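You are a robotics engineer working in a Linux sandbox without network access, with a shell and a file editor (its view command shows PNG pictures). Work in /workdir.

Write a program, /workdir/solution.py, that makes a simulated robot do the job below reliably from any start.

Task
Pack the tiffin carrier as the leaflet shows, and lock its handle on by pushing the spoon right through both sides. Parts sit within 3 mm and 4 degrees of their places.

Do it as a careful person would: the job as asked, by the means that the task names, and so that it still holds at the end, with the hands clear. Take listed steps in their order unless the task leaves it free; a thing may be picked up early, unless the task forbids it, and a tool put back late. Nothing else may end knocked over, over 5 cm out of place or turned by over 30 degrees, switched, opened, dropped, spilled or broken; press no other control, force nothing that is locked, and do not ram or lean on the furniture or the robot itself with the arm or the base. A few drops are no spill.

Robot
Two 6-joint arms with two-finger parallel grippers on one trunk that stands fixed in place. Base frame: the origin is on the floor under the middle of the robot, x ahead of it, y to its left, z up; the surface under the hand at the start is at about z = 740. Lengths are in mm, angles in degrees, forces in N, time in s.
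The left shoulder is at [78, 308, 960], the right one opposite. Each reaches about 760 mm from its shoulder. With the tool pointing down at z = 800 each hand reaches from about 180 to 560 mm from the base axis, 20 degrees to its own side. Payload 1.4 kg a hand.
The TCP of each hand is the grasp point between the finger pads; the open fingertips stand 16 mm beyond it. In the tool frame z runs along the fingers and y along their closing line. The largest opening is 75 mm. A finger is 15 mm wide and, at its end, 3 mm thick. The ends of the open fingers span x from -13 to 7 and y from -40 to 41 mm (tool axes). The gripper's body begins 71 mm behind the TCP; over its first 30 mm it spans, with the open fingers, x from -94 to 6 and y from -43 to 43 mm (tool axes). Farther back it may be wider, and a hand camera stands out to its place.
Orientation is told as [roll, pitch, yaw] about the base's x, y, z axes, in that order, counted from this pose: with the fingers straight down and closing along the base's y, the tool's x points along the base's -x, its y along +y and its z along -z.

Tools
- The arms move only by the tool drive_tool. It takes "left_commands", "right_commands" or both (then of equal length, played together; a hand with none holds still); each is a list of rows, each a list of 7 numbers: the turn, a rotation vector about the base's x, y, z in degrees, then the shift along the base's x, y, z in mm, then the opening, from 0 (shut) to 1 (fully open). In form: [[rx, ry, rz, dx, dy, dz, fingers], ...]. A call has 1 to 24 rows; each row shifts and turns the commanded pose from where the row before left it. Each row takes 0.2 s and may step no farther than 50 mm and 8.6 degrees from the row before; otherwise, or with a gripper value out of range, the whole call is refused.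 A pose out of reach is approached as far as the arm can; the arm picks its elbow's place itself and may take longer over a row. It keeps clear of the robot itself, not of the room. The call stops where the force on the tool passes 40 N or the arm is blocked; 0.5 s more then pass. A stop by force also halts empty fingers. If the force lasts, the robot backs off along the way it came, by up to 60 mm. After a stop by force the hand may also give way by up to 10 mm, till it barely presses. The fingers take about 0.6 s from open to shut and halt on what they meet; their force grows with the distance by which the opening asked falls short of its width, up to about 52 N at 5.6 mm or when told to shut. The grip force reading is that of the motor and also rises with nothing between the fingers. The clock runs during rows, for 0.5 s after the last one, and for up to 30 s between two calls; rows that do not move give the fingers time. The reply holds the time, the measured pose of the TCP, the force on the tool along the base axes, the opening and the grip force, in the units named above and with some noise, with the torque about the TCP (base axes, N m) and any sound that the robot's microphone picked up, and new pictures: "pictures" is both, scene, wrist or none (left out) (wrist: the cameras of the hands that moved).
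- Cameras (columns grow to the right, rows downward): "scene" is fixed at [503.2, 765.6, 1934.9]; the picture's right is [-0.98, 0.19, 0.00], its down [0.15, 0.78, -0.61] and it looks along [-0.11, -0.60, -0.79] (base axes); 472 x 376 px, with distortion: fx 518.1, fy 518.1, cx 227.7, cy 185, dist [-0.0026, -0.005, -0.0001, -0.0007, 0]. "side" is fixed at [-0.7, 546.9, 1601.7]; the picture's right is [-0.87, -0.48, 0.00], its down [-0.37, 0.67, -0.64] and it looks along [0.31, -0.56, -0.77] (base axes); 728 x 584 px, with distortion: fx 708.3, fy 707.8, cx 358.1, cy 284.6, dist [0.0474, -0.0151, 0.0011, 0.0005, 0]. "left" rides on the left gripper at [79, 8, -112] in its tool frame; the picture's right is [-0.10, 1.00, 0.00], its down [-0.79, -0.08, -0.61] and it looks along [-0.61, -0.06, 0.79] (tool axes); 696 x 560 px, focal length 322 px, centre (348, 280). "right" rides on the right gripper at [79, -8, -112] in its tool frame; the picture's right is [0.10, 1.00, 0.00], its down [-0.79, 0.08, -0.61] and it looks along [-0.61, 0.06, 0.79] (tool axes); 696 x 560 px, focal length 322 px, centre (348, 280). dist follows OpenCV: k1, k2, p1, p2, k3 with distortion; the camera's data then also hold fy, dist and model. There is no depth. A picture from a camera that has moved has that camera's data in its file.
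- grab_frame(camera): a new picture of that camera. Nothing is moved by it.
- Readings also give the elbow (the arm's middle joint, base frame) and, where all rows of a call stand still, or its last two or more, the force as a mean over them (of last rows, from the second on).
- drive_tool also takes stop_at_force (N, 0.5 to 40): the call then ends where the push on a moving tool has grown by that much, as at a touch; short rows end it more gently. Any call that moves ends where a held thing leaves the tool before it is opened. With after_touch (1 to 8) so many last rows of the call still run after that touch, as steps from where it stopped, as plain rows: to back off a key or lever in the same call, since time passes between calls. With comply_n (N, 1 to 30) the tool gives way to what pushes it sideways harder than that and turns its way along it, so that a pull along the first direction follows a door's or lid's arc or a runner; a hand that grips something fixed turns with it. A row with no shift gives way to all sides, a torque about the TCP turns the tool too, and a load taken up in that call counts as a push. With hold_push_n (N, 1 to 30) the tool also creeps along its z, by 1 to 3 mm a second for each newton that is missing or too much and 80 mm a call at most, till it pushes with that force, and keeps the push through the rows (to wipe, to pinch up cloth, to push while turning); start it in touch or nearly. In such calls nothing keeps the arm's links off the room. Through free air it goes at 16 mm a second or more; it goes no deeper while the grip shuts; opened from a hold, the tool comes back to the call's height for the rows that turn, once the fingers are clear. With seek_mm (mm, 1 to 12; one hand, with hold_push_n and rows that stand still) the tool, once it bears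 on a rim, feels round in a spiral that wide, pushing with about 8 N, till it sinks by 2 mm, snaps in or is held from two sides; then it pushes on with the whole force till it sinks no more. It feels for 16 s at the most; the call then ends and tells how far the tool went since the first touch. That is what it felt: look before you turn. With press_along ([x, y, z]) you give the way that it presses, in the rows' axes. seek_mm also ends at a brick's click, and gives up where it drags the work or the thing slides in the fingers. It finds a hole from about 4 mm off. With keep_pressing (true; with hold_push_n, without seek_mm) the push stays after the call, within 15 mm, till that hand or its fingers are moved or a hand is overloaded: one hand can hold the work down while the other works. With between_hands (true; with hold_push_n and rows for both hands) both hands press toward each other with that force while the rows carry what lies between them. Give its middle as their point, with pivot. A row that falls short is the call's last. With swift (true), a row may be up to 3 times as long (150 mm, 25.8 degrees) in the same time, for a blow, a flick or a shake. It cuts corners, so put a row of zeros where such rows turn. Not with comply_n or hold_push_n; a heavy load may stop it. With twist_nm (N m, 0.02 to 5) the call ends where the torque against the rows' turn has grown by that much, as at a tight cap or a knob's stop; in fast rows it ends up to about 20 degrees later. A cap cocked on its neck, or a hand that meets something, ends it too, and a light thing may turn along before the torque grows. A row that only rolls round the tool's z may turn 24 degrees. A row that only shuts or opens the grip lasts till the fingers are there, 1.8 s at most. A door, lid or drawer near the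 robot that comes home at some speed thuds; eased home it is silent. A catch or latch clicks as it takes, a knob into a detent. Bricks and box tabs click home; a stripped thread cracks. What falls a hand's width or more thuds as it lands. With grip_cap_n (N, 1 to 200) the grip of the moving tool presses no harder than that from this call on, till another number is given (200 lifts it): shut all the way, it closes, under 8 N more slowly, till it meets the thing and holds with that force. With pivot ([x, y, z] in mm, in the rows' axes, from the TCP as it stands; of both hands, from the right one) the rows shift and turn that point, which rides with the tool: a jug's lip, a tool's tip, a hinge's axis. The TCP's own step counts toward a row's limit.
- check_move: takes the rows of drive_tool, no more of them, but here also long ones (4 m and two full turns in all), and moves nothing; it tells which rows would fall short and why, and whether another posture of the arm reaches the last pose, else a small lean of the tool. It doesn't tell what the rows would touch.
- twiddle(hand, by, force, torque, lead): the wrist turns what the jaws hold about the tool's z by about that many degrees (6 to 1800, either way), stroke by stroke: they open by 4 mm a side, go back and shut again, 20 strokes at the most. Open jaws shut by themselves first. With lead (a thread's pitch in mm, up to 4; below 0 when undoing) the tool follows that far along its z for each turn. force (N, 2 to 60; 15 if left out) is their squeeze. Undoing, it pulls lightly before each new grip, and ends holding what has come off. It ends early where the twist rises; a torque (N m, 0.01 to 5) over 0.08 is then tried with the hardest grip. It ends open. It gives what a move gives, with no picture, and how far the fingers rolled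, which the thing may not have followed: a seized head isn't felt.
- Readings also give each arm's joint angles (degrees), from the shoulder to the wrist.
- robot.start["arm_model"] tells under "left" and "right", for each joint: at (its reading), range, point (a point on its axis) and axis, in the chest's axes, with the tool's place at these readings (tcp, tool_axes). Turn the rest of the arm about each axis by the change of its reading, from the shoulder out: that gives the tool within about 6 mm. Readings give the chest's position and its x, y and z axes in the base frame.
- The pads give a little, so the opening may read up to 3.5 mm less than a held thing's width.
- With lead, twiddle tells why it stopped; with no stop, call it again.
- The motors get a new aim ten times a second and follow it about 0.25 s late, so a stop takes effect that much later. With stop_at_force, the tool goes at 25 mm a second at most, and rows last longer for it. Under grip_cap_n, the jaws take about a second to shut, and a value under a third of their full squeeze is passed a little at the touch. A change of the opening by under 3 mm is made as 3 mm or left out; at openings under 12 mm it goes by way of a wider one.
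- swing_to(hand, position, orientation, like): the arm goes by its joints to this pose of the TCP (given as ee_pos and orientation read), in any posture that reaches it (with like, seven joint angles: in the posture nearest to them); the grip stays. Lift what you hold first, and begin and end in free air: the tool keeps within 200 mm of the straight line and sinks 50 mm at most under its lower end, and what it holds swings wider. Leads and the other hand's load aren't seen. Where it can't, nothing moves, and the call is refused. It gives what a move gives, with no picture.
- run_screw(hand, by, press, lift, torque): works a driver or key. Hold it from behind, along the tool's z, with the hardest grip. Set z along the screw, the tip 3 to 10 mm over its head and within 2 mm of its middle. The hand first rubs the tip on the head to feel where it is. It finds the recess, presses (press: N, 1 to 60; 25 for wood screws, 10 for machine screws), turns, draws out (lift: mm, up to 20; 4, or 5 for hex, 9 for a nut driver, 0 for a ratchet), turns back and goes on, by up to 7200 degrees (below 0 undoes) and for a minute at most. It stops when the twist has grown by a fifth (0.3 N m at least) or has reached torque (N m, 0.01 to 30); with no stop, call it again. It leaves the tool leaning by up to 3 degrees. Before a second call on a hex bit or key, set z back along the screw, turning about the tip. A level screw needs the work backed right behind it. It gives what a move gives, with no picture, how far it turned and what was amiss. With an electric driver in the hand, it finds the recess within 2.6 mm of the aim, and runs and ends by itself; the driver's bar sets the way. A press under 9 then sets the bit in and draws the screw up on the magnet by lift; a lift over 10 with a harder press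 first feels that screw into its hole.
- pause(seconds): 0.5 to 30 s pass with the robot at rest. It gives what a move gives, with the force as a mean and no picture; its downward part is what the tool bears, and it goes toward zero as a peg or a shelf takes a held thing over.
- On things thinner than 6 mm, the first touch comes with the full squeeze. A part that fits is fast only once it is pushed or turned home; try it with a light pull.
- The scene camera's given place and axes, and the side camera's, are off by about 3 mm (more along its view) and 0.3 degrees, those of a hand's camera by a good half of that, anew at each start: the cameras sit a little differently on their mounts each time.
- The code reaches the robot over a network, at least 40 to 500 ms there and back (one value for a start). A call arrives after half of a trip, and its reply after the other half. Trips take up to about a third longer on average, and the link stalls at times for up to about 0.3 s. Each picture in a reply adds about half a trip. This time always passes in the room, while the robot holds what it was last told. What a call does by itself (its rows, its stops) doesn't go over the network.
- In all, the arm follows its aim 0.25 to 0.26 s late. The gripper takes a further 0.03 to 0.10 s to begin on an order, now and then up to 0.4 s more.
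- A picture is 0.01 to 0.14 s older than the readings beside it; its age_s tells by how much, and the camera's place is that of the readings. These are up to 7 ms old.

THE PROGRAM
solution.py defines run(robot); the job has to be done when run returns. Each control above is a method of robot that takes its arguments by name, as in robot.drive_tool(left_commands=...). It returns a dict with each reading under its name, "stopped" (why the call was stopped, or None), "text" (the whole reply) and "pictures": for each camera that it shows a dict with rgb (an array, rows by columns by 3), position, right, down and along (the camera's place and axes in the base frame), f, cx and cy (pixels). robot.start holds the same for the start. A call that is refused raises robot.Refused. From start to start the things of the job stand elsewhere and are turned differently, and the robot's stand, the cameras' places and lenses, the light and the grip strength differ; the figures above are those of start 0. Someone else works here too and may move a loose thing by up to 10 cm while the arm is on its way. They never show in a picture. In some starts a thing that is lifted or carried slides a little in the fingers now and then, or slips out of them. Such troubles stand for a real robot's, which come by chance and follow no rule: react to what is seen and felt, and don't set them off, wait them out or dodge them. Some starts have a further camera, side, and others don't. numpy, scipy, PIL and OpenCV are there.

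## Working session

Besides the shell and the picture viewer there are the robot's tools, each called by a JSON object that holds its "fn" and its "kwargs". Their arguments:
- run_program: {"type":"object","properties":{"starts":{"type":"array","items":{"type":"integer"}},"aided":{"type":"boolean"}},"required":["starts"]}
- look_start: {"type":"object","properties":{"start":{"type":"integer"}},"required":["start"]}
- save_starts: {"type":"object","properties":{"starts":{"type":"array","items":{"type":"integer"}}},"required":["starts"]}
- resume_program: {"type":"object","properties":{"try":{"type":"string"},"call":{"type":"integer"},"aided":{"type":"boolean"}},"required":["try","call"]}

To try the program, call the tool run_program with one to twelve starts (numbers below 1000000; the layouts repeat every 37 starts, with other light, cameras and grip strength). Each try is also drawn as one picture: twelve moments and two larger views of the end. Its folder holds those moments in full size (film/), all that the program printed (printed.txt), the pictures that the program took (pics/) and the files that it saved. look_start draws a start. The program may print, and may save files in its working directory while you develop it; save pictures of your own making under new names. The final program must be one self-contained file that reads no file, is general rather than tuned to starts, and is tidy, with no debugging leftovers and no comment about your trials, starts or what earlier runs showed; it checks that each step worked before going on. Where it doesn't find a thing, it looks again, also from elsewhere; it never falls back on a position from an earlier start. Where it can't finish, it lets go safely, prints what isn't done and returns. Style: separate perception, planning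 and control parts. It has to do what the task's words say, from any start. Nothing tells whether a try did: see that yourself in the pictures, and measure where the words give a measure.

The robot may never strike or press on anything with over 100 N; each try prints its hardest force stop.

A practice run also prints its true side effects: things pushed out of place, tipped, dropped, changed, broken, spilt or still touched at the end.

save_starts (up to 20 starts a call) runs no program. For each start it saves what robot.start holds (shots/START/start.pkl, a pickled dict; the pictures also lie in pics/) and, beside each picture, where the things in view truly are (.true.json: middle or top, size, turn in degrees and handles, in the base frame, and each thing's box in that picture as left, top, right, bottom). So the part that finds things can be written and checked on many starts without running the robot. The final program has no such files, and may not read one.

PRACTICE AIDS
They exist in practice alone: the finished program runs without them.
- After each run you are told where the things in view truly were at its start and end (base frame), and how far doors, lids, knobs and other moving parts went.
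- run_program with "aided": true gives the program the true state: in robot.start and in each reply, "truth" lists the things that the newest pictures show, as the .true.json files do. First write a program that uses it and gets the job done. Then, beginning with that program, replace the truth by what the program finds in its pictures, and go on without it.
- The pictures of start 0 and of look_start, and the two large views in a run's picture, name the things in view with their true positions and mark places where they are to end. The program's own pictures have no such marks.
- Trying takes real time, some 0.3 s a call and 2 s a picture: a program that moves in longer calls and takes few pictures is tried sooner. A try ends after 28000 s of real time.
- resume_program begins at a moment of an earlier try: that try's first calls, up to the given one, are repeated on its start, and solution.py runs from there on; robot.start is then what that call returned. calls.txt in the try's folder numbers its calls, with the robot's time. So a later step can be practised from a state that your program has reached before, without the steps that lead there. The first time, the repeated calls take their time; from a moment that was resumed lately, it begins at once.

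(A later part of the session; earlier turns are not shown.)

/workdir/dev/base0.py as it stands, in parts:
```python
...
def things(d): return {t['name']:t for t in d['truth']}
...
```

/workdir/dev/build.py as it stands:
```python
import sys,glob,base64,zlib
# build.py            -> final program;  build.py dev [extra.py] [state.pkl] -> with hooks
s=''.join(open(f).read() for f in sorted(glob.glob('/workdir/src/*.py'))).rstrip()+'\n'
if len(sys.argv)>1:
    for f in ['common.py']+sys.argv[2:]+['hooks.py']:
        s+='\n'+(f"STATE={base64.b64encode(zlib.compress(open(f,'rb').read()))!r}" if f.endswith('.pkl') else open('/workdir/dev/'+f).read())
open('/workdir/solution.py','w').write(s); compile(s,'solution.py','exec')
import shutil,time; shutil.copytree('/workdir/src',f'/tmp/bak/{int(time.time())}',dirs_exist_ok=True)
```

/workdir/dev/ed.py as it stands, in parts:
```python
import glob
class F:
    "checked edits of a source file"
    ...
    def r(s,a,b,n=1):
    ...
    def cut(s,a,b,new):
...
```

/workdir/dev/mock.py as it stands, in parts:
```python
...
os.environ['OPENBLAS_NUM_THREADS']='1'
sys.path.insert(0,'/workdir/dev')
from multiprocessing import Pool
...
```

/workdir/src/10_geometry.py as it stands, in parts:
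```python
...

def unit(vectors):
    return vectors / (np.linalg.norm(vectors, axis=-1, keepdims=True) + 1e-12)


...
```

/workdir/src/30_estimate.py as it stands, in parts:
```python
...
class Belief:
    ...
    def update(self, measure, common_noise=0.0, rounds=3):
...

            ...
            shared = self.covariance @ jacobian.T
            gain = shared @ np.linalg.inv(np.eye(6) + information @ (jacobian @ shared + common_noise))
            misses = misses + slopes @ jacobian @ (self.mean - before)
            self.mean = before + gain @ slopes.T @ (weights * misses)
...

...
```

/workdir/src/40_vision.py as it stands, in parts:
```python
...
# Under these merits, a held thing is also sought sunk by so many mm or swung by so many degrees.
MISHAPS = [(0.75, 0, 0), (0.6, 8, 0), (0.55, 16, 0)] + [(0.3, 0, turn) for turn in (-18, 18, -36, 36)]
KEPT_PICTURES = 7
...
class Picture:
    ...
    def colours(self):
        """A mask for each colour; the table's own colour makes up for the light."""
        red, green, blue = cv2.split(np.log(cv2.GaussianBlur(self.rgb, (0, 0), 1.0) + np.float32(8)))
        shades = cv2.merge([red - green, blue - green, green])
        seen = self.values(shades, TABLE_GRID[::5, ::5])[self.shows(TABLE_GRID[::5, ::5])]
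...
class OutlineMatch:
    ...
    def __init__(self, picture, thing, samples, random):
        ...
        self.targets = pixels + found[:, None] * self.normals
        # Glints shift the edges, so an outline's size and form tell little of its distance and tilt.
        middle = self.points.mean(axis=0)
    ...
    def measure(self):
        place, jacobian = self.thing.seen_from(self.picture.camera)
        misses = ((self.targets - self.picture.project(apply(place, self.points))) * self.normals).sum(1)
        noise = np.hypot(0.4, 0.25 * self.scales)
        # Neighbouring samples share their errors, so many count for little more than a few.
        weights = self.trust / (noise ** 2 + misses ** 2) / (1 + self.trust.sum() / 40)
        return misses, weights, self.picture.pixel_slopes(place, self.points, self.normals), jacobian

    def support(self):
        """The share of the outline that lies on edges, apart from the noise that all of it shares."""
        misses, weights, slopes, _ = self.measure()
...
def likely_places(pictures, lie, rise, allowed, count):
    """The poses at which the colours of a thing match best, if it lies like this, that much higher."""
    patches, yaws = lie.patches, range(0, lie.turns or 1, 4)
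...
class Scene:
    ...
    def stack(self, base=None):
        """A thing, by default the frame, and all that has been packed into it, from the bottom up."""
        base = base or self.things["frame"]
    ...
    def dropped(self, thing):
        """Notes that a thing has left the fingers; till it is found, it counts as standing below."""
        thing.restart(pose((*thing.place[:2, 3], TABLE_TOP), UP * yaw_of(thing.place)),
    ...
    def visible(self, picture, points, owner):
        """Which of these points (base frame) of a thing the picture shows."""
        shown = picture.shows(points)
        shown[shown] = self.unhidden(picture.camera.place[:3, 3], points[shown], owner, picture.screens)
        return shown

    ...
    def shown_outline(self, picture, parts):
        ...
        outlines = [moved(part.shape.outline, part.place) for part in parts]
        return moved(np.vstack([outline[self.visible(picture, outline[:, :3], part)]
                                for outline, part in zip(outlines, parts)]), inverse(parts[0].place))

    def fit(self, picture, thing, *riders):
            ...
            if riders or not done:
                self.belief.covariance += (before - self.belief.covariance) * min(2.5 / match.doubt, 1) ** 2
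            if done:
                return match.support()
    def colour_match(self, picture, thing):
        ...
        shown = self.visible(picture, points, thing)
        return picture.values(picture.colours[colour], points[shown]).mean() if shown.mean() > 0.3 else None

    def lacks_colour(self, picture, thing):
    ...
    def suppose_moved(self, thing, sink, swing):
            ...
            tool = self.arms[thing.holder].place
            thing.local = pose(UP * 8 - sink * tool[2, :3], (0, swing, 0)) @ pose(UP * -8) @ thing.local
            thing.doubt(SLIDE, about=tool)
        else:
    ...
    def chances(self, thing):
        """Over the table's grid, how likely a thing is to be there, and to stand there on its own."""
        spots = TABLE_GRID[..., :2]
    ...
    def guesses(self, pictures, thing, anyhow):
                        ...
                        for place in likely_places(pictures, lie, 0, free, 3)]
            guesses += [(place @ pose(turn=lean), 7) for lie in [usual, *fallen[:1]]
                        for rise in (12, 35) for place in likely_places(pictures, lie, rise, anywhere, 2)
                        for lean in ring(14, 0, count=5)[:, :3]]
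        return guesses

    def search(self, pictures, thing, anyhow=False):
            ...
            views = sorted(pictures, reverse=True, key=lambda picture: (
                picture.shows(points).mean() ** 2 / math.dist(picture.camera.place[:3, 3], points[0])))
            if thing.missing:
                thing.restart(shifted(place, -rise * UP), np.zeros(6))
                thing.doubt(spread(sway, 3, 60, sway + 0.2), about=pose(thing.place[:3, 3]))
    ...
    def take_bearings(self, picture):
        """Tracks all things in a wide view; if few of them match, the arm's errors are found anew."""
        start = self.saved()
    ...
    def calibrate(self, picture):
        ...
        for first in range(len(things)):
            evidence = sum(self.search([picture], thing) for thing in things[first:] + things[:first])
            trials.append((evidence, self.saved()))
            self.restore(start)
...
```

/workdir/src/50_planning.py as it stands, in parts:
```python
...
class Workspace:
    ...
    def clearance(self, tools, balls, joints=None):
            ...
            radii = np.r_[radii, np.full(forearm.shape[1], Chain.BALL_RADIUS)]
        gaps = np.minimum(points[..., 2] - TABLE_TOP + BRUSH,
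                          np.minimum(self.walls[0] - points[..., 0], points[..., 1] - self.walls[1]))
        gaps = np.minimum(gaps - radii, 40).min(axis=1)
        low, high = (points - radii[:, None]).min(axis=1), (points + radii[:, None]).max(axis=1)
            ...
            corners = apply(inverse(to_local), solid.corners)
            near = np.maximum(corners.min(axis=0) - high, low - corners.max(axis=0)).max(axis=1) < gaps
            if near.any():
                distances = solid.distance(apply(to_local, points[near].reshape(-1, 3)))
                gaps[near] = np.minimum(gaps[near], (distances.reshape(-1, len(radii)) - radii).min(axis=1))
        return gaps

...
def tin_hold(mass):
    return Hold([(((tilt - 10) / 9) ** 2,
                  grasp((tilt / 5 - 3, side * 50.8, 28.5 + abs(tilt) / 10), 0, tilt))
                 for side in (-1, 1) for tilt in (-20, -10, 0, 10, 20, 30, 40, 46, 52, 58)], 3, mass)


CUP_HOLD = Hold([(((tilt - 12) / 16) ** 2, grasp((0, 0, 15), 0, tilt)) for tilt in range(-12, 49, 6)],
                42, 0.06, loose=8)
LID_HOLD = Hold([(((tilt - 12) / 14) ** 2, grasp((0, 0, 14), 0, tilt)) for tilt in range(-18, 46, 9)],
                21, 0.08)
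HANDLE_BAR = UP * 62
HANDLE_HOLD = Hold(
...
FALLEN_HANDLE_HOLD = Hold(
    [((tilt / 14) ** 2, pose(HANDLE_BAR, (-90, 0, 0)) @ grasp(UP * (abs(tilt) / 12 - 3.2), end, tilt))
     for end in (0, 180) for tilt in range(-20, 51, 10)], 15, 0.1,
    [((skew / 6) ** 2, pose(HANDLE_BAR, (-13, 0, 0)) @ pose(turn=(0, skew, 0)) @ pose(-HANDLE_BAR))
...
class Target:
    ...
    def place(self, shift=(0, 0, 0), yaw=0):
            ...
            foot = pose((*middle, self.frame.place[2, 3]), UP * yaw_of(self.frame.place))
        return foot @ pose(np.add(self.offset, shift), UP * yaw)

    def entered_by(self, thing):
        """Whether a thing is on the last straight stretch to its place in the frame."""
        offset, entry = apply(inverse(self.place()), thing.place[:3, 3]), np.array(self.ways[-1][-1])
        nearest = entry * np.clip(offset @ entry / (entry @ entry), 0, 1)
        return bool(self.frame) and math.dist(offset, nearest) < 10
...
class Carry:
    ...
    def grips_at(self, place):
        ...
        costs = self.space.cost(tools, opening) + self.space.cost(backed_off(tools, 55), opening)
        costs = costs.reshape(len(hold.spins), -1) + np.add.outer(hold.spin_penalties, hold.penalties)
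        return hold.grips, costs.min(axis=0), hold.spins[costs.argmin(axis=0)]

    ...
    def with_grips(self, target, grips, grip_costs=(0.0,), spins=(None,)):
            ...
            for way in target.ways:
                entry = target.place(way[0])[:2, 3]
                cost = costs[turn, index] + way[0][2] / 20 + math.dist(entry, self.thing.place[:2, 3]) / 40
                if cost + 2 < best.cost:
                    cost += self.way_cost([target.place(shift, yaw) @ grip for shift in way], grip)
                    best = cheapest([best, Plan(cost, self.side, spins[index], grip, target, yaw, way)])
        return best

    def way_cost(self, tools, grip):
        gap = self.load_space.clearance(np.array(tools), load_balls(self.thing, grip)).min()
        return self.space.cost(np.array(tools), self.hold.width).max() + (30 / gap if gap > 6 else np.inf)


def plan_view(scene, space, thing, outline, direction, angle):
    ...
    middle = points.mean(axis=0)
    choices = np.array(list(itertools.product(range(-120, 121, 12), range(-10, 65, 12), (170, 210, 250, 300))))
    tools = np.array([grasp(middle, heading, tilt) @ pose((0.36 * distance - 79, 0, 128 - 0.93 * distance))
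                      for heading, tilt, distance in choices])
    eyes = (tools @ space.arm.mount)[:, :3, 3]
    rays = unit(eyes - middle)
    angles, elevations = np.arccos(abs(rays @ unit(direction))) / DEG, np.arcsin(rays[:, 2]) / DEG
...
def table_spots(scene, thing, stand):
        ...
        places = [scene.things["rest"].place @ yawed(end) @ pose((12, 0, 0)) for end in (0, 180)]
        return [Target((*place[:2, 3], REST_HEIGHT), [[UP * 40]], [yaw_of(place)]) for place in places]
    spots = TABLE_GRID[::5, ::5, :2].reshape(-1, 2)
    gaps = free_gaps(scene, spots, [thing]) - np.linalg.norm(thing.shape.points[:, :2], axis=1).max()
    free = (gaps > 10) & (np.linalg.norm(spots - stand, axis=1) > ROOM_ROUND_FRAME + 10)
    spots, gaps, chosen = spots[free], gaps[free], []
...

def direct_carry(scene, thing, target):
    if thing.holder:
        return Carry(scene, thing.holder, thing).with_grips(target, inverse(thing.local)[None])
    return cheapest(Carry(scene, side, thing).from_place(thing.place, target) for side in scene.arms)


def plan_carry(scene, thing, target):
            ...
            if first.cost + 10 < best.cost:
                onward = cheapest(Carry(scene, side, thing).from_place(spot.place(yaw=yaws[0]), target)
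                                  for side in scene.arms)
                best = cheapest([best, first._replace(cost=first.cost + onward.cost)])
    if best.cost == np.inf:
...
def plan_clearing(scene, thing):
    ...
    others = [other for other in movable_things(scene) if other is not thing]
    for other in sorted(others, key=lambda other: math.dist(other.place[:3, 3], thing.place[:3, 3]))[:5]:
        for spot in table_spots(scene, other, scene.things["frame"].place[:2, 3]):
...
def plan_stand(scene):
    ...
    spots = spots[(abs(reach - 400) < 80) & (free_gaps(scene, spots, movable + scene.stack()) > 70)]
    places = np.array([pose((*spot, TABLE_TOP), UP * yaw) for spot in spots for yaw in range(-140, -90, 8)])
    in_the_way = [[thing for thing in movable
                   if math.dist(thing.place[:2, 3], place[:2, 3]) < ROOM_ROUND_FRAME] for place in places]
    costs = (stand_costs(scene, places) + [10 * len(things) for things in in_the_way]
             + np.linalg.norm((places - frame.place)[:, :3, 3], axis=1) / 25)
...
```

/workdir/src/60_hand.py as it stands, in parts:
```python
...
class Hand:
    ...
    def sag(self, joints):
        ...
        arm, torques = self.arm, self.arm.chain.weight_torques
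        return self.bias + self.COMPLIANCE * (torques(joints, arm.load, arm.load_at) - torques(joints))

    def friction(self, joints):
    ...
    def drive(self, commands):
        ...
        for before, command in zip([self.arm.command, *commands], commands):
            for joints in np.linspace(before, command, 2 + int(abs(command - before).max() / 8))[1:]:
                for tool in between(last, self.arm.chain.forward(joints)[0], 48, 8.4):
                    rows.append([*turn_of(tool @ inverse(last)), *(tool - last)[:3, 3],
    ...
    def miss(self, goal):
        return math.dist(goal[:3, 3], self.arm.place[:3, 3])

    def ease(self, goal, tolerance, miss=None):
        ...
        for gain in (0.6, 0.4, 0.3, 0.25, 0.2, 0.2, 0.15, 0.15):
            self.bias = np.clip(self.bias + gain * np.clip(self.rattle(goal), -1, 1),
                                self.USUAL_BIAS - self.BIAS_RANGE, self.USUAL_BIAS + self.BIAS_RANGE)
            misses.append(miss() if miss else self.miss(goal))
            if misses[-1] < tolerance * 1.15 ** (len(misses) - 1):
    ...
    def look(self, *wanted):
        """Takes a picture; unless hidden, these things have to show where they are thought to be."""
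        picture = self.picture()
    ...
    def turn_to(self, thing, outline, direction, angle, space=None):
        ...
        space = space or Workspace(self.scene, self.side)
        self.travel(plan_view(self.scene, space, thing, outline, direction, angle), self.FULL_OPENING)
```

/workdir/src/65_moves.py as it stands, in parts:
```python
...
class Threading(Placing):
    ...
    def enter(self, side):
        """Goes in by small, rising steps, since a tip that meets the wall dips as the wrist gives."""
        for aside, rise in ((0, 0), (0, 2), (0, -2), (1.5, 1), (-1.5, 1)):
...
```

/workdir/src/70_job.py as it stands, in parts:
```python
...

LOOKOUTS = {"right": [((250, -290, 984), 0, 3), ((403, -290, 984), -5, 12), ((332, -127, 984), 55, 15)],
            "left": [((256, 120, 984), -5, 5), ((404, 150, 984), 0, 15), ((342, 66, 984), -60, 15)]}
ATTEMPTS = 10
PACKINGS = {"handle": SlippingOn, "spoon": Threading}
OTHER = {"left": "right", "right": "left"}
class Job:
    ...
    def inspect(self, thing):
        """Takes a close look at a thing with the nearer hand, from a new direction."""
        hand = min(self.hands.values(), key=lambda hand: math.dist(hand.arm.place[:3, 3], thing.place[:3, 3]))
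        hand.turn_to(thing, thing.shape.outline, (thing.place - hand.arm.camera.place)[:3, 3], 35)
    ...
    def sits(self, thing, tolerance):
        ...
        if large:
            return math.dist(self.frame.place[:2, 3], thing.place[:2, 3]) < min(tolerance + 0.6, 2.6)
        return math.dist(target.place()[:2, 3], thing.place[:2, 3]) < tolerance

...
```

```bash
cd /workdir && cat > /tmp/e.py <<'E'
import sys; sys.path.insert(0,'/workdir/dev')
from ed import *
F('10').r('''def unit(vectors):''','''def apart(place, other):
    return math.dist(place[:3, 3], other[:3, 3])


def apart_sideways(place, other):
    return math.dist(place[:2, 3], other[:2, 3])


def unit(vectors):''')
F('30').r('''            gain = shared @ np.linalg.inv(np.eye(6) + information @ (jacobian @ shared + common_noise))
''','''            doubt = jacobian @ shared + common_noise
            gain = shared @ np.linalg.inv(np.eye(6) + information @ doubt)
''')
f=F('40')
f.r('''MISHAPS = [(0.75, 0, 0), (0.6, 8, 0), (0.55, 16, 0)] + [(0.3, 0, turn) for turn in (-18, 18, -36, 36)]''',
'''MISHAPS = [(0.75, 0, 0), (0.6, 8, 0), (0.55, 16, 0),
           (0.3, 0, -18), (0.3, 0, 18), (0.3, 0, -36), (0.3, 0, 36)]''')
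f.r('''        red, green, blue = cv2.split(np.log(cv2.GaussianBlur(self.rgb, (0, 0), 1.0) + np.float32(8)))
''','''        smooth = cv2.GaussianBlur(self.rgb, (0, 0), 1.0)
        red, green, blue = cv2.split(np.log(smooth + np.float32(8)))
''')
f.r("# Glints shift the edges, so an outline's size and form tell little of its distance and tilt.","# Glints shift the edges, so an outline tells little of its distance and tilt.")
f.r('''        misses = ((self.targets - self.picture.project(apply(place, self.points))) * self.normals).sum(1)
''','''        pixels = self.picture.project(apply(place, self.points))
        slopes = self.picture.pixel_slopes(place, self.points, self.normals)
        misses = ((self.targets - pixels) * self.normals).sum(axis=1)
''')
f.r("return misses, weights, self.picture.pixel_slopes(place, self.points, self.normals), jacobian","return misses, weights, slopes, jacobian")
f.r("apart from the noise that all of it shares.","apart from the common noise.")
f.r("The poses at which the colours of a thing match best, if it lies like this, that much higher.","The poses at which a thing's colours match best, if it lies like this, that much higher.")
f.r("A thing, by default the frame, and all that has been packed into it, from the bottom up.","A thing, by default the frame, and all that is packed into it, from the bottom up.")
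f.r("Notes that a thing has left the fingers; till it is found, it counts as standing below.","Notes that a thing has left the fingers; till it is found, it counts as lying below.")
f.r('''        shown = picture.shows(points)
        shown[shown] = self.unhidden(picture.camera.place[:3, 3], points[shown], owner, picture.screens)
''','''        shown, eye = picture.shows(points), picture.camera.place[:3, 3]
        shown[shown] = self.unhidden(eye, points[shown], owner, picture.screens)
''')
f.r('''        return moved(np.vstack([outline[self.visible(picture, outline[:, :3], part)]
                                for outline, part in zip(outlines, parts)]), inverse(parts[0].place))
''','''        shown = [outline[self.visible(picture, outline[:, :3], part)]
                 for outline, part in zip(outlines, parts)]
        return moved(np.vstack(shown), inverse(parts[0].place))
''')
f.r('''                self.belief.covariance += (before - self.belief.covariance) * min(2.5 / match.doubt, 1) ** 2
''','''                kept = min(2.5 / match.doubt, 1) ** 2
                self.belief.covariance += (before - self.belief.covariance) * kept
''')
f.r('''        return picture.values(picture.colours[colour], points[shown]).mean() if shown.mean() > 0.3 else None
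''','''        if shown.mean() <= 0.3:
            return None
        return picture.values(picture.colours[colour], points[shown]).mean()
''')
f.r('''            thing.local = pose(UP * 8 - sink * tool[2, :3], (0, swing, 0)) @ pose(UP * -8) @ thing.local
''','''            motion = pose(UP * 8 - sink * tool[2, :3], (0, swing, 0)) @ pose(UP * -8)
            thing.local = motion @ thing.local
''')
f.r("Over the table's grid, how likely a thing is to be there, and to stand there on its own.","Over the table's grid, how likely a thing is to be there, and to stand there free.")
f.r('''            guesses += [(place @ pose(turn=lean), 7) for lie in [usual, *fallen[:1]]
                        for rise in (12, 35) for place in likely_places(pictures, lie, rise, anywhere, 2)
''','''            guesses += [(place @ pose(turn=lean), 7)
                        for lie in [usual, *fallen[:1]] for rise in (12, 35)
                        for place in likely_places(pictures, lie, rise, anywhere, 2)
''')
f.r('''                picture.shows(points).mean() ** 2 / math.dist(picture.camera.place[:3, 3], points[0])))
''','''                picture.shows(points).mean() ** 2
                / math.dist(picture.camera.place[:3, 3], points[0])))
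''')
f.r("Tracks all things in a wide view; if few of them match, the arm's errors are found anew.","Tracks all things in a wide view; if few match, the arm's errors are found anew.")
f.r('''            evidence = sum(self.search([picture], thing) for thing in things[first:] + things[:first])
''','''            in_turn = things[first:] + things[:first]
            evidence = sum(self.search([picture], thing) for thing in in_turn)
''')
f=F('50')
f.r('''        gaps = np.minimum(points[..., 2] - TABLE_TOP + BRUSH,
                          np.minimum(self.walls[0] - points[..., 0], points[..., 1] - self.walls[1]))
''','''        gaps = np.minimum(self.walls[0] - points[..., 0], points[..., 1] - self.walls[1])
        gaps = np.minimum(gaps, points[..., 2] - TABLE_TOP + BRUSH)
''')
f.r('''            near = np.maximum(corners.min(axis=0) - high, low - corners.max(axis=0)).max(axis=1) < gaps
''','''            box_gaps = np.maximum(corners.min(axis=0) - high, low - corners.max(axis=0))
            near = box_gaps.max(axis=1) < gaps
''')
f.r('''                gaps[near] = np.minimum(gaps[near], (distances.reshape(-1, len(radii)) - radii).min(axis=1))
''','''                distances = distances.reshape(-1, len(radii)) - radii
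                gaps[near] = np.minimum(gaps[near], distances.min(axis=1))
''')
f.r('''    return Hold([(((tilt - 10) / 9) ** 2,
                  grasp((tilt / 5 - 3, side * 50.8, 28.5 + abs(tilt) / 10), 0, tilt))
                 for side in (-1, 1) for tilt in (-20, -10, 0, 10, 20, 30, 40, 46, 52, 58)], 3, mass)
''','''    grips = [(((tilt - 10) / 9) ** 2,
              grasp((tilt / 5 - 3, side * 50.8, 28.5 + abs(tilt) / 10), 0, tilt))
             for side in (-1, 1) for tilt in (-20, -10, 0, 10, 20, 30, 40, 46, 52, 58)]
    return Hold(grips, 3, mass)
''')
f.cut('CUP_HOLD = Hold(','HANDLE_BAR =','''CUP_HOLD = Hold([(((tilt - 12) / 16) ** 2, grasp((0, 0, 15), 0, tilt))
                 for tilt in range(-12, 49, 6)], 42, 0.06, loose=8)
LID_HOLD = Hold([(((tilt - 12) / 14) ** 2, grasp((0, 0, 14), 0, tilt))
                 for tilt in range(-18, 46, 9)], 21, 0.08)
''')
f.r('''    [((tilt / 14) ** 2, pose(HANDLE_BAR''','''    [((tilt / 14) ** 2,
      pose(HANDLE_BAR''')
f.r('''        offset, entry = apply(inverse(self.place()), thing.place[:3, 3]), np.array(self.ways[-1][-1])
''','''        offset = apply(inverse(self.place()), thing.place[:3, 3])
        entry = np.array(self.ways[-1][-1])
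''')
f.r('''        costs = costs.reshape(len(hold.spins), -1) + np.add.outer(hold.spin_penalties, hold.penalties)
''','''        costs = costs.reshape(len(hold.spins), -1) + hold.spin_penalties[:, None] + hold.penalties
''')
f.r('''                entry = target.place(way[0])[:2, 3]
                cost = costs[turn, index] + way[0][2] / 20 + math.dist(entry, self.thing.place[:2, 3]) / 40
''','''                distance = apart_sideways(target.place(way[0]), self.thing.place)
                cost = costs[turn, index] + way[0][2] / 20 + distance / 40
''')
f.r('''                    best = cheapest([best, Plan(cost, self.side, spins[index], grip, target, yaw, way)])
''','''                    plan = Plan(cost, self.side, spins[index], grip, target, yaw, way)
                    best = cheapest([best, plan])
''')
f.r('''        return self.space.cost(np.array(tools), self.hold.width).max() + (30 / gap if gap > 6 else np.inf)
''','''        if gap <= 6:
            return np.inf
        return self.space.cost(np.array(tools), self.hold.width).max() + 30 / gap
''')
f.r('''    choices = np.array(list(itertools.product(range(-120, 121, 12), range(-10, 65, 12), (170, 210, 250, 300))))
    tools = np.array([grasp(middle, heading, tilt) @ pose((0.36 * distance - 79, 0, 128 - 0.93 * distance))
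''','''    choices = np.array(list(itertools.product(
        range(-120, 121, 12), range(-10, 65, 12), (170, 210, 250, 300))))
    tools = np.array([grasp(middle, heading, tilt)
                      @ pose((0.36 * distance - 79, 0, 128 - 0.93 * distance))
''')
f.r('''[[UP * 40]], [yaw_of(place)]) for place in places]''','''[[UP * 40]], [yaw_of(place)])
                for place in places]''')
f.r('''    gaps = free_gaps(scene, spots, [thing]) - np.linalg.norm(thing.shape.points[:, :2], axis=1).max()
''','''    radius = np.linalg.norm(thing.shape.points[:, :2], axis=1).max()
    gaps = free_gaps(scene, spots, [thing]) - radius
''')
f.r('''def direct_carry(scene, thing, target):
''','''def carry_from(scene, thing, place, target):
    return cheapest(Carry(scene, side, thing).from_place(place, target) for side in scene.arms)


def direct_carry(scene, thing, target):
''')
f.r('''    return cheapest(Carry(scene, side, thing).from_place(thing.place, target) for side in scene.arms)
''','''    return carry_from(scene, thing, thing.place, target)
''')
f.r('''                onward = cheapest(Carry(scene, side, thing).from_place(spot.place(yaw=yaws[0]), target)
                                  for side in scene.arms)
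''','''                onward = carry_from(scene, thing, spot.place(yaw=yaws[0]), target)
''')
f.r("key=lambda other: math.dist(other.place[:3, 3], thing.place[:3, 3]))","key=lambda other: apart(other.place, thing.place))")
f.r('''UP * yaw) for spot in spots for yaw in range(-140, -90, 8)])
    in_the_way = [[thing for thing in movable
                   if math.dist(thing.place[:2, 3], place[:2, 3]) < ROOM_ROUND_FRAME] for place in places]
''','''UP * yaw)
                       for spot in spots for yaw in range(-140, -90, 8)])
    in_the_way = [[thing for thing in movable
                   if apart_sideways(thing.place, place) < ROOM_ROUND_FRAME] for place in places]
''')
f=F('60')
f.r('''        return self.bias + self.COMPLIANCE * (torques(joints, arm.load, arm.load_at) - torques(joints))
''','''        by_load = torques(joints, arm.load, arm.load_at) - torques(joints)
        return self.bias + self.COMPLIANCE * by_load
''')
f.r('''            for joints in np.linspace(before, command, 2 + int(abs(command - before).max() / 8))[1:]:
''','''            count = 2 + int(abs(command - before).max() / 8)
            for joints in np.linspace(before, command, count)[1:]:
''')
f.r('''            self.bias = np.clip(self.bias + gain * np.clip(self.rattle(goal), -1, 1),
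                                self.USUAL_BIAS - self.BIAS_RANGE, self.USUAL_BIAS + self.BIAS_RANGE)
''','''            unusual = self.bias - self.USUAL_BIAS + gain * np.clip(self.rattle(goal), -1, 1)
            self.bias = self.USUAL_BIAS + np.clip(unusual, -self.BIAS_RANGE, self.BIAS_RANGE)
''')
f.r("Takes a picture; unless hidden, these things have to show where they are thought to be.","Takes a picture; unless hidden, these things have to show where they are expected.")
f.r('''        self.travel(plan_view(self.scene, space, thing, outline, direction, angle), self.FULL_OPENING)
''','''        view = plan_view(self.scene, space, thing, outline, direction, angle)
        self.travel(view, self.FULL_OPENING)
''')
f.r("return math.dist(goal[:3, 3], self.arm.place[:3, 3])","return apart(goal, self.arm.place)")
F('65').r("Goes in by small, rising steps, since a tip that meets the wall dips as the wrist gives.","Goes in by small, rising steps: a tip that meets the wall dips as the wrist gives.")
f=F('70')
f.cut('LOOKOUTS = {','ATTEMPTS =','''LOOKOUTS = {
    "right": [((250, -290, 984), 0, 3), ((403, -290, 984), -5, 12), ((332, -127, 984), 55, 15)],
    "left": [((256, 120, 984), -5, 5), ((404, 150, 984), 0, 15), ((342, 66, 984), -60, 15)]}
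''')
f.r("math.dist(hand.arm.place[:3, 3], thing.place[:3, 3])","apart(hand.arm.place, thing.place)")
f.r("math.dist(self.frame.place[:2, 3], thing.place[:2, 3])","apart_sideways(self.frame.place, thing.place)")
f.r("math.dist(target.place()[:2, 3], thing.place[:2, 3])","apart_sideways(target.place(), thing.place)")
E
python3 /tmp/e.py && awk 'length>100{print FILENAME":"FNR":"$0}' src/*.py; python3 dev/build.py dev && timeout 400 python3 dev/mock.py 21 5 32; cat dev/fin.py
```

```text
21 cpu16 sim503 p145 fr:r20 ri:l35 sp:r27 be:l31 em:r20 pi:r61> pi:r32 cu:r31 li:r19 ha:r38 sp:r27 
5 cpu15 sim520 p145 li:r24 fr:l28 ri:l29 sp:r26 be:l24 em:r21 pi:r36 cu:r43 li:r26 ha:l27 sp:r40 
32 cpu34 sim497 p145 fr:r18 ri:r38 sp:r28 be:r22 em:r20 pi:r39 cu:r27 li:r18 ha:l41> ha:r23 sp:r26 
"fin.py RUN: true final offsets from the places, and the retries"
from lib import *
import re
G={'rice tin':(0,0,30),'spinach tin':(0,0,69),'bean tin':(0,0,108),'empty tin':(0,0,147),'pickle cup':(24,0,145),'curd cup':(-24,0,145),'lid':(0,0,177),'handle':(0,0,214),'spoon':(17,0,191)}
for r in sorted(glob.glob(f'/workdir/runs/{int(sys.argv[1]):03d}_*')):
    calls,_=pickle.load(open(r+'/rec.pkl','rb')); raw={}; rel={}
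    for k,kw,d in calls:
        now={NAMES.get(t['name'],t['name']):t for t in d.get('truth',[])}; raw.update(now); f=raw.get('frame')
        for n in now:
            if n in G and f: rel[n]=(apply(yawed(-f['yaw']),np.array(raw[n]['centre'])-f['centre']+[0,0,106])-G[n],raw[n]['tilt'])
    L=open(r+'/log.txt').read().split('\n'); ev=[]
    for l in L:
        w=l.split()
        if 'PRINT Trying' in l: ev.append(w[0]+':'+re.sub(r'the |is |\.','',l.split('again: ')[1]).replace('not where it was','?').replace(' arm stopped short','-stop')[:24])
        if 'left the tool' in l: ev.append(w[0]+':SLIP')
        if 'SITS False' in l: ev.append(w[0]+':!'+l.split('] ')[1][:4])
    print(r[-11:].split('start')[1],' '.join(f"{n[:2]}{np.linalg.norm(rel[n][0]):.1f}"+(f"/{rel[n][1]}" if rel[n][1] else '') for n in G if n in rel),'|',', '.join(ev))
```

{"fn": "run_program", "kwargs": {"starts": [116,117,118,119,120,121,122,123,124,125,126,127], "aided": false}}

```text
start 116: the program ran to its end; ended at 1076 s after 498 calls; force stops 0; side effects: none; picture: runs/026_start116/film.png
truly, at the start (base frame, mm): tiffin frame middle [526.0, 7.0, 846.0], turned -90.0 degrees; rice tin middle [391.0, 207.0, 762.0], turned 43.0 degrees; spinach tin middle [325.0, -139.0, 762.0], turned 176.0 degrees; bean tin middle [542.0, 154.0, 762.0], turned -88.0 degrees; empty tin middle [492.0, -156.0, 762.0], turned 129.0 degrees; curd cup middle [561.0, -333.0, 753.0], turned 152.0 degrees; pickle cup middle [365.0, -278.0, 753.0], turned -45.0 degrees; tiffin lid middle [383.0, 16.0, 753.0], turned -93.0 degrees; tiffin handle middle [568.0, 265.0, 774.0], turned -158.0 degrees; locking spoon middle [629.0, -136.0, 760.0], turned -95.0 degrees; spoon rest middle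 [630.0, -124.0, 750.0], turned -95.0 degrees
truly, at the end (base frame, mm): tiffin frame middle [406.0, -40.0, 846.0], turned -116.0 degrees; rice tin middle [406.0, -41.0, 770.0], turned 15.0 degrees; spinach tin middle [406.0, -40.0, 809.0], turned 138.0 degrees; bean tin middle [406.0, -40.0, 848.0], turned -125.0 degrees; empty tin middle [407.0, -41.0, 887.0], turned -170.0 degrees; curd cup middle [416.0, -20.0, 885.0], turned -145.0 degrees; pickle cup middle [395.0, -63.0, 885.0], turned 14.0 degrees; tiffin lid middle [407.0, -41.0, 917.0], turned -104.0 degrees; tiffin handle middle [406.0, -40.0, 954.0], turned -116.0 degrees; locking spoon middle [401.0, -54.0, 931.0], turned -116.0 degrees
The carrier is packed and its handle is locked on.

start 117: the program ran to its end; ended at 1206 s after 504 calls; force stops 0; side effects: none; picture: runs/026_start117/film.png
truly, at the start (base frame, mm): tiffin frame middle [462.0, -30.0, 846.0], turned -80.0 degrees; rice tin middle [321.0, 219.0, 762.0], turned -81.0 degrees; spinach tin middle [314.0, -201.0, 762.0], turned 6.0 degrees; bean tin middle [543.0, 168.0, 762.0], turned -4.0 degrees; empty tin middle [446.0, -171.0, 762.0], turned -95.0 degrees; curd cup middle [394.0, -382.0, 753.0], turned -55.0 degrees; pickle cup middle [472.0, -295.0, 753.0], turned -31.0 degrees; tiffin lid middle [311.0, 30.0, 753.0], turned 2.0 degrees; tiffin handle middle [429.0, 247.0, 774.0], turned -93.0 degrees; locking spoon middle [572.0, -119.0, 760.0], turned -86.0 degrees; spoon rest middle [571.0, -106.0, 750.0], turned -86.0 degrees
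truly, at the end (base frame, mm): tiffin frame middle [419.0, -45.0, 846.0], turned -125.0 degrees; rice tin middle [419.0, -45.0, 770.0], turned 109.0 degrees; spinach tin middle [420.0, -46.0, 809.0], turned 2.0 degrees; bean tin middle [420.0, -45.0, 848.0], turned -50.0 degrees; empty tin middle [419.0, -45.0, 887.0], turned -61.0 degrees; curd cup middle [432.0, -26.0, 885.0], turned 91.0 degrees; pickle cup middle [404.0, -64.0, 885.0], turned 25.0 degrees; tiffin lid middle [419.0, -45.0, 917.0], turned -18.0 degrees; tiffin handle middle [419.0, -46.0, 954.0], turned -126.0 degrees; locking spoon middle [409.0, -59.0, 931.0], turned -125.0 degrees; spoon rest middle [571.0, -106.0, 750.0], turned -86.0 degrees
The carrier is packed and its handle is locked on.

start 118: the program ran to its end; ended at 1123 s after 546 calls; force stops 0; side effects: none; picture: runs/026_start118/film.png
truly, at the start (base frame, mm): tiffin frame middle [386.0, -87.0, 846.0], turned -96.0 degrees; rice tin middle [316.0, 75.0, 762.0], turned 178.0 degrees; spinach tin middle [263.0, -282.0, 762.0], turned 165.0 degrees; bean tin middle [458.0, 53.0, 762.0], turned -5.0 degrees; empty tin middle [399.0, -232.0, 762.0], turned 93.0 degrees; curd cup middle [273.0, -397.0, 753.0], turned -171.0 degrees; pickle cup middle [443.0, -454.0, 753.0], turned -52.0 degrees; tiffin lid middle [230.0, -134.0, 753.0], turned 88.0 degrees; tiffin handle middle [565.0, 163.0, 774.0], turned -12.0 degrees; locking spoon middle [507.0, -187.0, 760.0], turned -101.0 degrees; spoon rest middle [510.0, -175.0, 750.0], turned -101.0 degrees
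truly, at the end (base frame, mm): tiffin frame middle [385.0, -85.0, 846.0], turned -98.0 degrees; rice tin middle [385.0, -85.0, 770.0], turned 137.0 degrees; spinach tin middle [384.0, -84.0, 809.0], turned -22.0 degrees; bean tin middle [384.0, -84.0, 848.0], turned -9.0 degrees; empty tin middle [384.0, -84.0, 887.0], turned 135.0 degrees; pickle cup middle [381.0, -109.0, 885.0], turned 8.0 degrees; tiffin lid middle [383.0, -85.0, 917.0], turned -65.0 degrees; tiffin handle middle [385.0, -85.0, 954.0], turned -98.0 degrees; locking spoon middle [382.0, -101.0, 931.0], turned -97.0 degrees; spoon rest middle [510.0, -175.0, 750.0], turned -101.0 degrees; tiffin leaflet middle [663.0, -182.0, 873.0], turned -88.0 degrees
The carrier is packed and its handle is locked on.

start 119: the program ran to its end; ended at 1063 s after 512 calls; force stops 0; side effects: none; picture: runs/026_start119/film.png
truly, at the start (base frame, mm): tiffin frame middle [462.0, -107.0, 846.0], turned -82.0 degrees; rice tin middle [338.0, 81.0, 762.0], turned -27.0 degrees; spinach tin middle [303.0, -326.0, 762.0], turned 82.0 degrees; bean tin middle [533.0, 37.0, 762.0], turned 100.0 degrees; empty tin middle [470.0, -263.0, 762.0], turned -14.0 degrees; curd cup middle [334.0, -436.0, 753.0], turned 87.0 degrees; pickle cup middle [583.0, -456.0, 753.0], turned -33.0 degrees; tiffin lid middle [320.0, -62.0, 753.0], turned -179.0 degrees; tiffin handle middle [507.0, 167.0, 774.0], turned 43.0 degrees; locking spoon middle [584.0, -189.0, 760.0], turned -91.0 degrees; spoon rest middle [584.0, -176.0, 750.0], turned -91.0 degrees
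truly, at the end (base frame, mm): tiffin frame middle [430.0, -136.0, 846.0], turned -135.0 degrees; rice tin middle [430.0, -135.0, 770.0], turned -8.0 degrees; spinach tin middle [430.0, -135.0, 809.0], turned 58.0 degrees; bean tin middle [430.0, -135.0, 848.0], turned 75.0 degrees; empty tin middle [429.0, -135.0, 887.0], turned 36.0 degrees; curd cup middle [445.0, -119.0, 885.0], turned -147.0 degrees; tiffin lid middle [429.0, -135.0, 917.0], turned 150.0 degrees; tiffin handle middle [431.0, -136.0, 954.0], turned 45.0 degrees; locking spoon middle [420.0, -147.0, 931.0], turned -135.0 degrees; spoon rest middle [584.0, -176.0, 750.0], turned -91.0 degrees
The carrier is packed and its handle is locked on.

start 120: the program ran to its end; ended at 1280 s after 641 calls; force stops 0; side effects: none; picture: runs/026_start120/film.png
truly, at the start (base frame, mm): tiffin frame middle [417.0, -12.0, 846.0], turned -98.0 degrees; rice tin middle [277.0, 235.0, 762.0], turned 106.0 degrees; spinach tin middle [326.0, -185.0, 762.0], turned 73.0 degrees; bean tin middle [426.0, 138.0, 762.0], turned -95.0 degrees; empty tin middle [471.0, -302.0, 762.0], turned -83.0 degrees; curd cup middle [267.0, -304.0, 753.0], turned 91.0 degrees; pickle cup middle [279.0, -74.0, 753.0], turned -108.0 degrees; tiffin lid middle [264.0, 85.0, 753.0], turned -95.0 degrees; tiffin handle middle [560.0, 246.0, 774.0], turned -144.0 degrees; locking spoon middle [535.0, -121.0, 760.0], turned -90.0 degrees; spoon rest middle [535.0, -108.0, 750.0], turned -90.0 degrees; tiffin leaflet middle [681.0, -56.0, 873.0], turned -92.0 degrees
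truly, at the end (base frame, mm): tiffin frame middle [417.0, -10.0, 846.0], turned -98.0 degrees; rice tin middle [417.0, -10.0, 770.0], turned 59.0 degrees; spinach tin middle [417.0, -9.0, 809.0], turned 103.0 degrees; bean tin middle [417.0, -9.0, 848.0], turned -111.0 degrees; empty tin middle [416.0, -10.0, 887.0], turned -18.0 degrees; pickle cup middle [414.0, -34.0, 885.0], turned -122.0 degrees; tiffin lid middle [417.0, -10.0, 917.0], turned -130.0 degrees; tiffin handle middle [418.0, -9.0, 954.0], turned 82.0 degrees; locking spoon middle [416.0, -26.0, 931.0], turned -99.0 degrees; spoon rest middle [535.0, -108.0, 750.0], turned -90.0 degrees
The carrier is packed and its handle is locked on.

start 121: the program ran to its end; ended at 1129 s after 592 calls; force stops 0; side effects: none; picture: runs/026_start121/film.png
truly, at the start (base frame, mm): tiffin frame middle [464.0, 2.0, 846.0], turned -87.0 degrees; rice tin middle [341.0, 243.0, 762.0], turned -90.0 degrees; spinach tin middle [276.0, -65.0, 762.0], turned 8.0 degrees; bean tin middle [485.0, 152.0, 762.0], turned -91.0 degrees; empty tin middle [394.0, -212.0, 762.0], turned 79.0 degrees; curd cup middle [279.0, -240.0, 753.0], turned 126.0 degrees; pickle cup middle [419.0, -318.0, 753.0], turned -75.0 degrees; tiffin lid middle [301.0, 97.0, 753.0], turned 87.0 degrees; tiffin handle middle [593.0, 230.0, 774.0], turned 101.0 degrees; locking spoon middle [562.0, -182.0, 760.0], turned -97.0 degrees; spoon rest middle [563.0, -170.0, 750.0], turned -97.0 degrees; tiffin leaflet middle [714.0, -87.0, 873.0], turned -89.0 degrees
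truly, at the end (base frame, mm): tiffin frame middle [423.0, -58.0, 846.0], turned -124.0 degrees; rice tin middle [423.0, -58.0, 770.0], turned 130.0 degrees; spinach tin middle [422.0, -58.0, 809.0], turned 115.0 degrees; bean tin middle [422.0, -59.0, 848.0], turned -135.0 degrees; empty tin middle [423.0, -58.0, 887.0], turned 61.0 degrees; curd cup middle [436.0, -39.0, 885.0], turned -113.0 degrees; pickle cup middle [410.0, -77.0, 885.0], turned -13.0 degrees; tiffin lid middle [423.0, -58.0, 917.0], turned 53.0 degrees; tiffin handle middle [423.0, -58.0, 954.0], turned -124.0 degrees; locking spoon middle [414.0, -72.0, 931.0], turned -125.0 degrees; spoon rest middle [563.0, -170.0, 750.0], turned -97.0 degrees
The carrier is packed and its handle is locked on.

start 122: the program ran to its end; ended at 1039 s after 478 calls; force stops 0; side effects: none; picture: runs/026_start122/film.png
truly, at the start (base frame, mm): tiffin frame middle [409.0, -141.0, 846.0], turned -109.0 degrees; rice tin middle [286.0, 134.0, 762.0], turned -98.0 degrees; spinach tin middle [240.0, -192.0, 762.0], turned 141.0 degrees; bean tin middle [458.0, 147.0, 762.0], turned 91.0 degrees; empty tin middle [390.0, -303.0, 762.0], turned -98.0 degrees; curd cup middle [245.0, -326.0, 753.0], turned 97.0 degrees; pickle cup middle [488.0, -409.0, 753.0], turned -149.0 degrees; tiffin lid middle [257.0, -22.0, 753.0], turned -94.0 degrees; tiffin handle middle [521.0, -12.0, 774.0], turned -95.0 degrees; locking spoon middle [526.0, -211.0, 760.0], turned -82.0 degrees; spoon rest middle [524.0, -199.0, 750.0], turned -82.0 degrees; tiffin leaflet middle [678.0, -131.0, 873.0], turned -92.0 degrees
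truly, at the end (base frame, mm): tiffin frame middle [409.0, -139.0, 846.0], turned -109.0 degrees; rice tin middle [409.0, -139.0, 770.0], turned -74.0 degrees; spinach tin middle [408.0, -137.0, 809.0], turned -72.0 degrees; bean tin middle [409.0, -137.0, 848.0], turned 76.0 degrees; empty tin middle [408.0, -137.0, 887.0], turned -94.0 degrees; curd cup middle [415.0, -115.0, 885.0], turned -96.0 degrees; pickle cup middle [400.0, -160.0, 885.0], turned -90.0 degrees; tiffin lid middle [408.0, -137.0, 917.0], turned -163.0 degrees; tiffin handle middle [409.0, -138.0, 954.0], turned -109.0 degrees; locking spoon middle [403.0, -154.0, 931.0], turned -109.0 degrees; spoon rest middle [524.0, -199.0, 750.0], turned -82.0 degrees
The carrier is packed and its handle is locked on.

start 123: the program ran to its end; ended at 940 s after 463 calls; force stops 0; side effects: none; picture: runs/026_start123/film.png
truly, at the start (base frame, mm): tiffin frame middle [395.0, -39.0, 846.0], turned 92.0 degrees; rice tin middle [262.0, 229.0, 762.0], turned 47.0 degrees; spinach tin middle [246.0, -114.0, 762.0], turned 161.0 degrees; bean tin middle [495.0, 141.0, 762.0], turned 19.0 degrees; empty tin middle [492.0, -306.0, 762.0], turned -118.0 degrees; curd cup middle [241.0, -235.0, 753.0], turned -9.0 degrees; pickle cup middle [341.0, -288.0, 753.0], turned -104.0 degrees; tiffin lid middle [253.0, 56.0, 753.0], turned -20.0 degrees; tiffin handle middle [454.0, 273.0, 774.0], turned -8.0 degrees; locking spoon middle [534.0, -110.0, 760.0], turned -85.0 degrees; spoon rest middle [533.0, -98.0, 750.0], turned -85.0 degrees
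truly, at the end (base frame, mm): tiffin frame middle [397.0, -38.0, 846.0], turned 64.0 degrees; rice tin middle [397.0, -38.0, 770.0], turned -144.0 degrees; spinach tin middle [398.0, -39.0, 809.0], turned -145.0 degrees; bean tin middle [397.0, -39.0, 848.0], turned -26.0 degrees; empty tin middle [397.0, -38.0, 887.0], turned -78.0 degrees; curd cup middle [407.0, -18.0, 885.0], turned -36.0 degrees; pickle cup middle [387.0, -59.0, 885.0], turned -39.0 degrees; tiffin lid middle [397.0, -38.0, 917.0], turned -71.0 degrees; tiffin handle middle [397.0, -38.0, 954.0], turned 64.0 degrees; locking spoon middle [389.0, -52.0, 931.0], turned -117.0 degrees; spoon rest middle [533.0, -97.0, 750.0], turned -85.0 degrees
The carrier is packed and its handle is locked on.

start 124: the program ran to its end; ended at 991 s after 493 calls; force stops 0; side effects: none; picture: runs/026_start124/film.png
truly, at the start (base frame, mm): tiffin frame middle [411.0, -29.0, 846.0], turned 164.0 degrees; rice tin middle [252.0, 247.0, 762.0], turned -9.0 degrees; spinach tin middle [444.0, -325.0, 762.0], turned -152.0 degrees; bean tin middle [401.0, 180.0, 762.0], turned -100.0 degrees; empty tin middle [384.0, -179.0, 762.0], turned -91.0 degrees; curd cup middle [232.0, -37.0, 753.0], turned -32.0 degrees; pickle cup middle [311.0, -279.0, 753.0], turned -144.0 degrees; tiffin lid middle [242.0, 110.0, 753.0], turned -97.0 degrees; tiffin handle middle [576.0, 234.0, 774.0], turned 22.0 degrees; locking spoon middle [523.0, -113.0, 760.0], turned -86.0 degrees; spoon rest middle [522.0, -100.0, 750.0], turned -86.0 degrees; tiffin leaflet middle [667.0, -64.0, 873.0], turned -92.0 degrees
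truly, at the end (base frame, mm): tiffin frame middle [394.0, -27.0, 846.0], turned -115.0 degrees; rice tin middle [393.0, -27.0, 770.0], turned -3.0 degrees; spinach tin middle [394.0, -27.0, 809.0], turned -98.0 degrees; bean tin middle [394.0, -27.0, 848.0], turned -175.0 degrees; empty tin middle [394.0, -27.0, 887.0], turned -111.0 degrees; curd cup middle [403.0, -6.0, 885.0], turned -33.0 degrees; pickle cup middle [383.0, -49.0, 885.0], turned -74.0 degrees; tiffin lid middle [394.0, -27.0, 917.0], turned -142.0 degrees; tiffin handle middle [394.0, -26.0, 954.0], turned 65.0 degrees; locking spoon middle [386.0, -41.0, 931.0], turned -115.0 degrees; spoon rest middle [522.0, -100.0, 750.0], turned -86.0 degrees
The carrier is packed and its handle is locked on.

start 125: the program ran to its end; ended at 1006 s after 523 calls; force stops 0; side effects: none; picture: runs/026_start125/film.png
truly, at the start (base frame, mm): tiffin frame middle [502.0, -61.0, 846.0], turned -99.0 degrees; rice tin middle [393.0, 194.0, 762.0], turned -80.0 degrees; spinach tin middle [350.0, -113.0, 762.0], turned -75.0 degrees; bean tin middle [530.0, 111.0, 762.0], turned -90.0 degrees; empty tin middle [519.0, -229.0, 762.0], turned 17.0 degrees; curd cup middle [452.0, -407.0, 753.0], turned -172.0 degrees; pickle cup middle [368.0, -269.0, 753.0], turned -47.0 degrees; tiffin lid middle [352.0, 52.0, 753.0], turned 175.0 degrees; tiffin handle middle [570.0, 223.0, 774.0], turned -11.0 degrees; locking spoon middle [620.0, -177.0, 760.0], turned -90.0 degrees; spoon rest middle [620.0, -165.0, 750.0], turned -90.0 degrees
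truly, at the end (base frame, mm): tiffin frame middle [412.0, -89.0, 846.0], turned -125.0 degrees; rice tin middle [413.0, -89.0, 770.0], turned 156.0 degrees; spinach tin middle [413.0, -89.0, 809.0], turned -75.0 degrees; bean tin middle [412.0, -89.0, 848.0], turned -131.0 degrees; empty tin middle [412.0, -88.0, 887.0], turned 38.0 degrees; tiffin lid middle [412.0, -88.0, 917.0], turned 162.0 degrees; tiffin handle middle [413.0, -88.0, 954.0], turned 55.0 degrees; locking spoon middle [403.0, -102.0, 931.0], turned -125.0 degrees
The carrier is packed and its handle is locked on.

start 126: the program ran to its end; ended at 745 s after 385 calls; force stops 0; side effects: none; picture: runs/026_start126/film.png
truly, at the start (base frame, mm): tiffin frame middle [514.0, -91.0, 846.0], turned -91.0 degrees; rice tin middle [377.0, 125.0, 762.0], turned 39.0 degrees; spinach tin middle [375.0, -238.0, 762.0], turned 68.0 degrees; bean tin middle [535.0, 40.0, 762.0], turned -90.0 degrees; empty tin middle [523.0, -245.0, 762.0], turned -90.0 degrees; curd cup middle [391.0, -450.0, 753.0], turned 132.0 degrees; pickle cup middle [355.0, -359.0, 753.0], turned -82.0 degrees; tiffin lid middle [363.0, -39.0, 753.0], turned 29.0 degrees; tiffin handle middle [591.0, 155.0, 774.0], turned 175.0 degrees; locking spoon middle [620.0, -286.0, 760.0], turned -87.0 degrees; spoon rest middle [619.0, -274.0, 750.0], turned -87.0 degrees
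truly, at the end (base frame, mm): tiffin frame middle [467.0, -120.0, 846.0], turned -132.0 degrees; rice tin middle [467.0, -120.0, 770.0], turned -5.0 degrees; spinach tin middle [467.0, -119.0, 809.0], turned 45.0 degrees; bean tin middle [467.0, -119.0, 848.0], turned -108.0 degrees; empty tin middle [467.0, -118.0, 887.0], turned -41.0 degrees; curd cup middle [481.0, -102.0, 885.0], turned -99.0 degrees; pickle cup middle [450.0, -137.0, 885.0], turned -24.0 degrees; tiffin lid middle [467.0, -118.0, 917.0], turned 6.0 degrees; tiffin handle middle [466.0, -119.0, 954.0], turned -133.0 degrees; locking spoon middle [621.0, -317.0, 764.0], turned -53.0 degrees; spoon rest middle [620.0, -274.0, 750.0], turned -86.0 degrees
Stopped: the spoon would not go into its place. Not done: sp

start 127: the program ran to its end; ended at 787 s after 433 calls; force stops 0; side effects: none; picture: runs/026_start127/film.png
truly, at the start (base frame, mm): tiffin frame middle [453.0, -72.0, 846.0], turned -95.0 degrees; rice tin middle [405.0, 139.0, 762.0], turned 177.0 degrees; spinach tin middle [294.0, -209.0, 762.0], turned -95.0 degrees; bean tin middle [542.0, 97.0, 762.0], turned -166.0 degrees; empty tin middle [432.0, -241.0, 762.0], turned 92.0 degrees; curd cup middle [538.0, -376.0, 753.0], turned 142.0 degrees; pickle cup middle [379.0, -394.0, 753.0], turned -77.0 degrees; tiffin lid middle [311.0, -49.0, 753.0], turned 91.0 degrees; tiffin handle middle [562.0, 202.0, 774.0], turned -9.0 degrees; locking spoon middle [555.0, -110.0, 760.0], turned -90.0 degrees; spoon rest middle [555.0, -98.0, 750.0], turned -90.0 degrees
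truly, at the end (base frame, mm): tiffin frame middle [437.0, -86.0, 846.0], turned -124.0 degrees; rice tin middle [437.0, -86.0, 770.0], turned 143.0 degrees; spinach tin middle [437.0, -86.0, 809.0], turned -108.0 degrees; bean tin middle [436.0, -86.0, 848.0], turned 176.0 degrees; empty tin middle [436.0, -86.0, 887.0], turned 65.0 degrees; curd cup middle [449.0, -66.0, 885.0], turned -156.0 degrees; pickle cup middle [424.0, -106.0, 885.0], turned -20.0 degrees; tiffin lid middle [437.0, -85.0, 917.0], turned 52.0 degrees; tiffin handle middle [437.0, -86.0, 954.0], turned 56.0 degrees; locking spoon middle [428.0, -99.0, 931.0], turned -124.0 degrees; spoon rest middle [555.0, -98.0, 750.0], turned -90.0 degrees
The carrier is packed and its handle is locked on.
```

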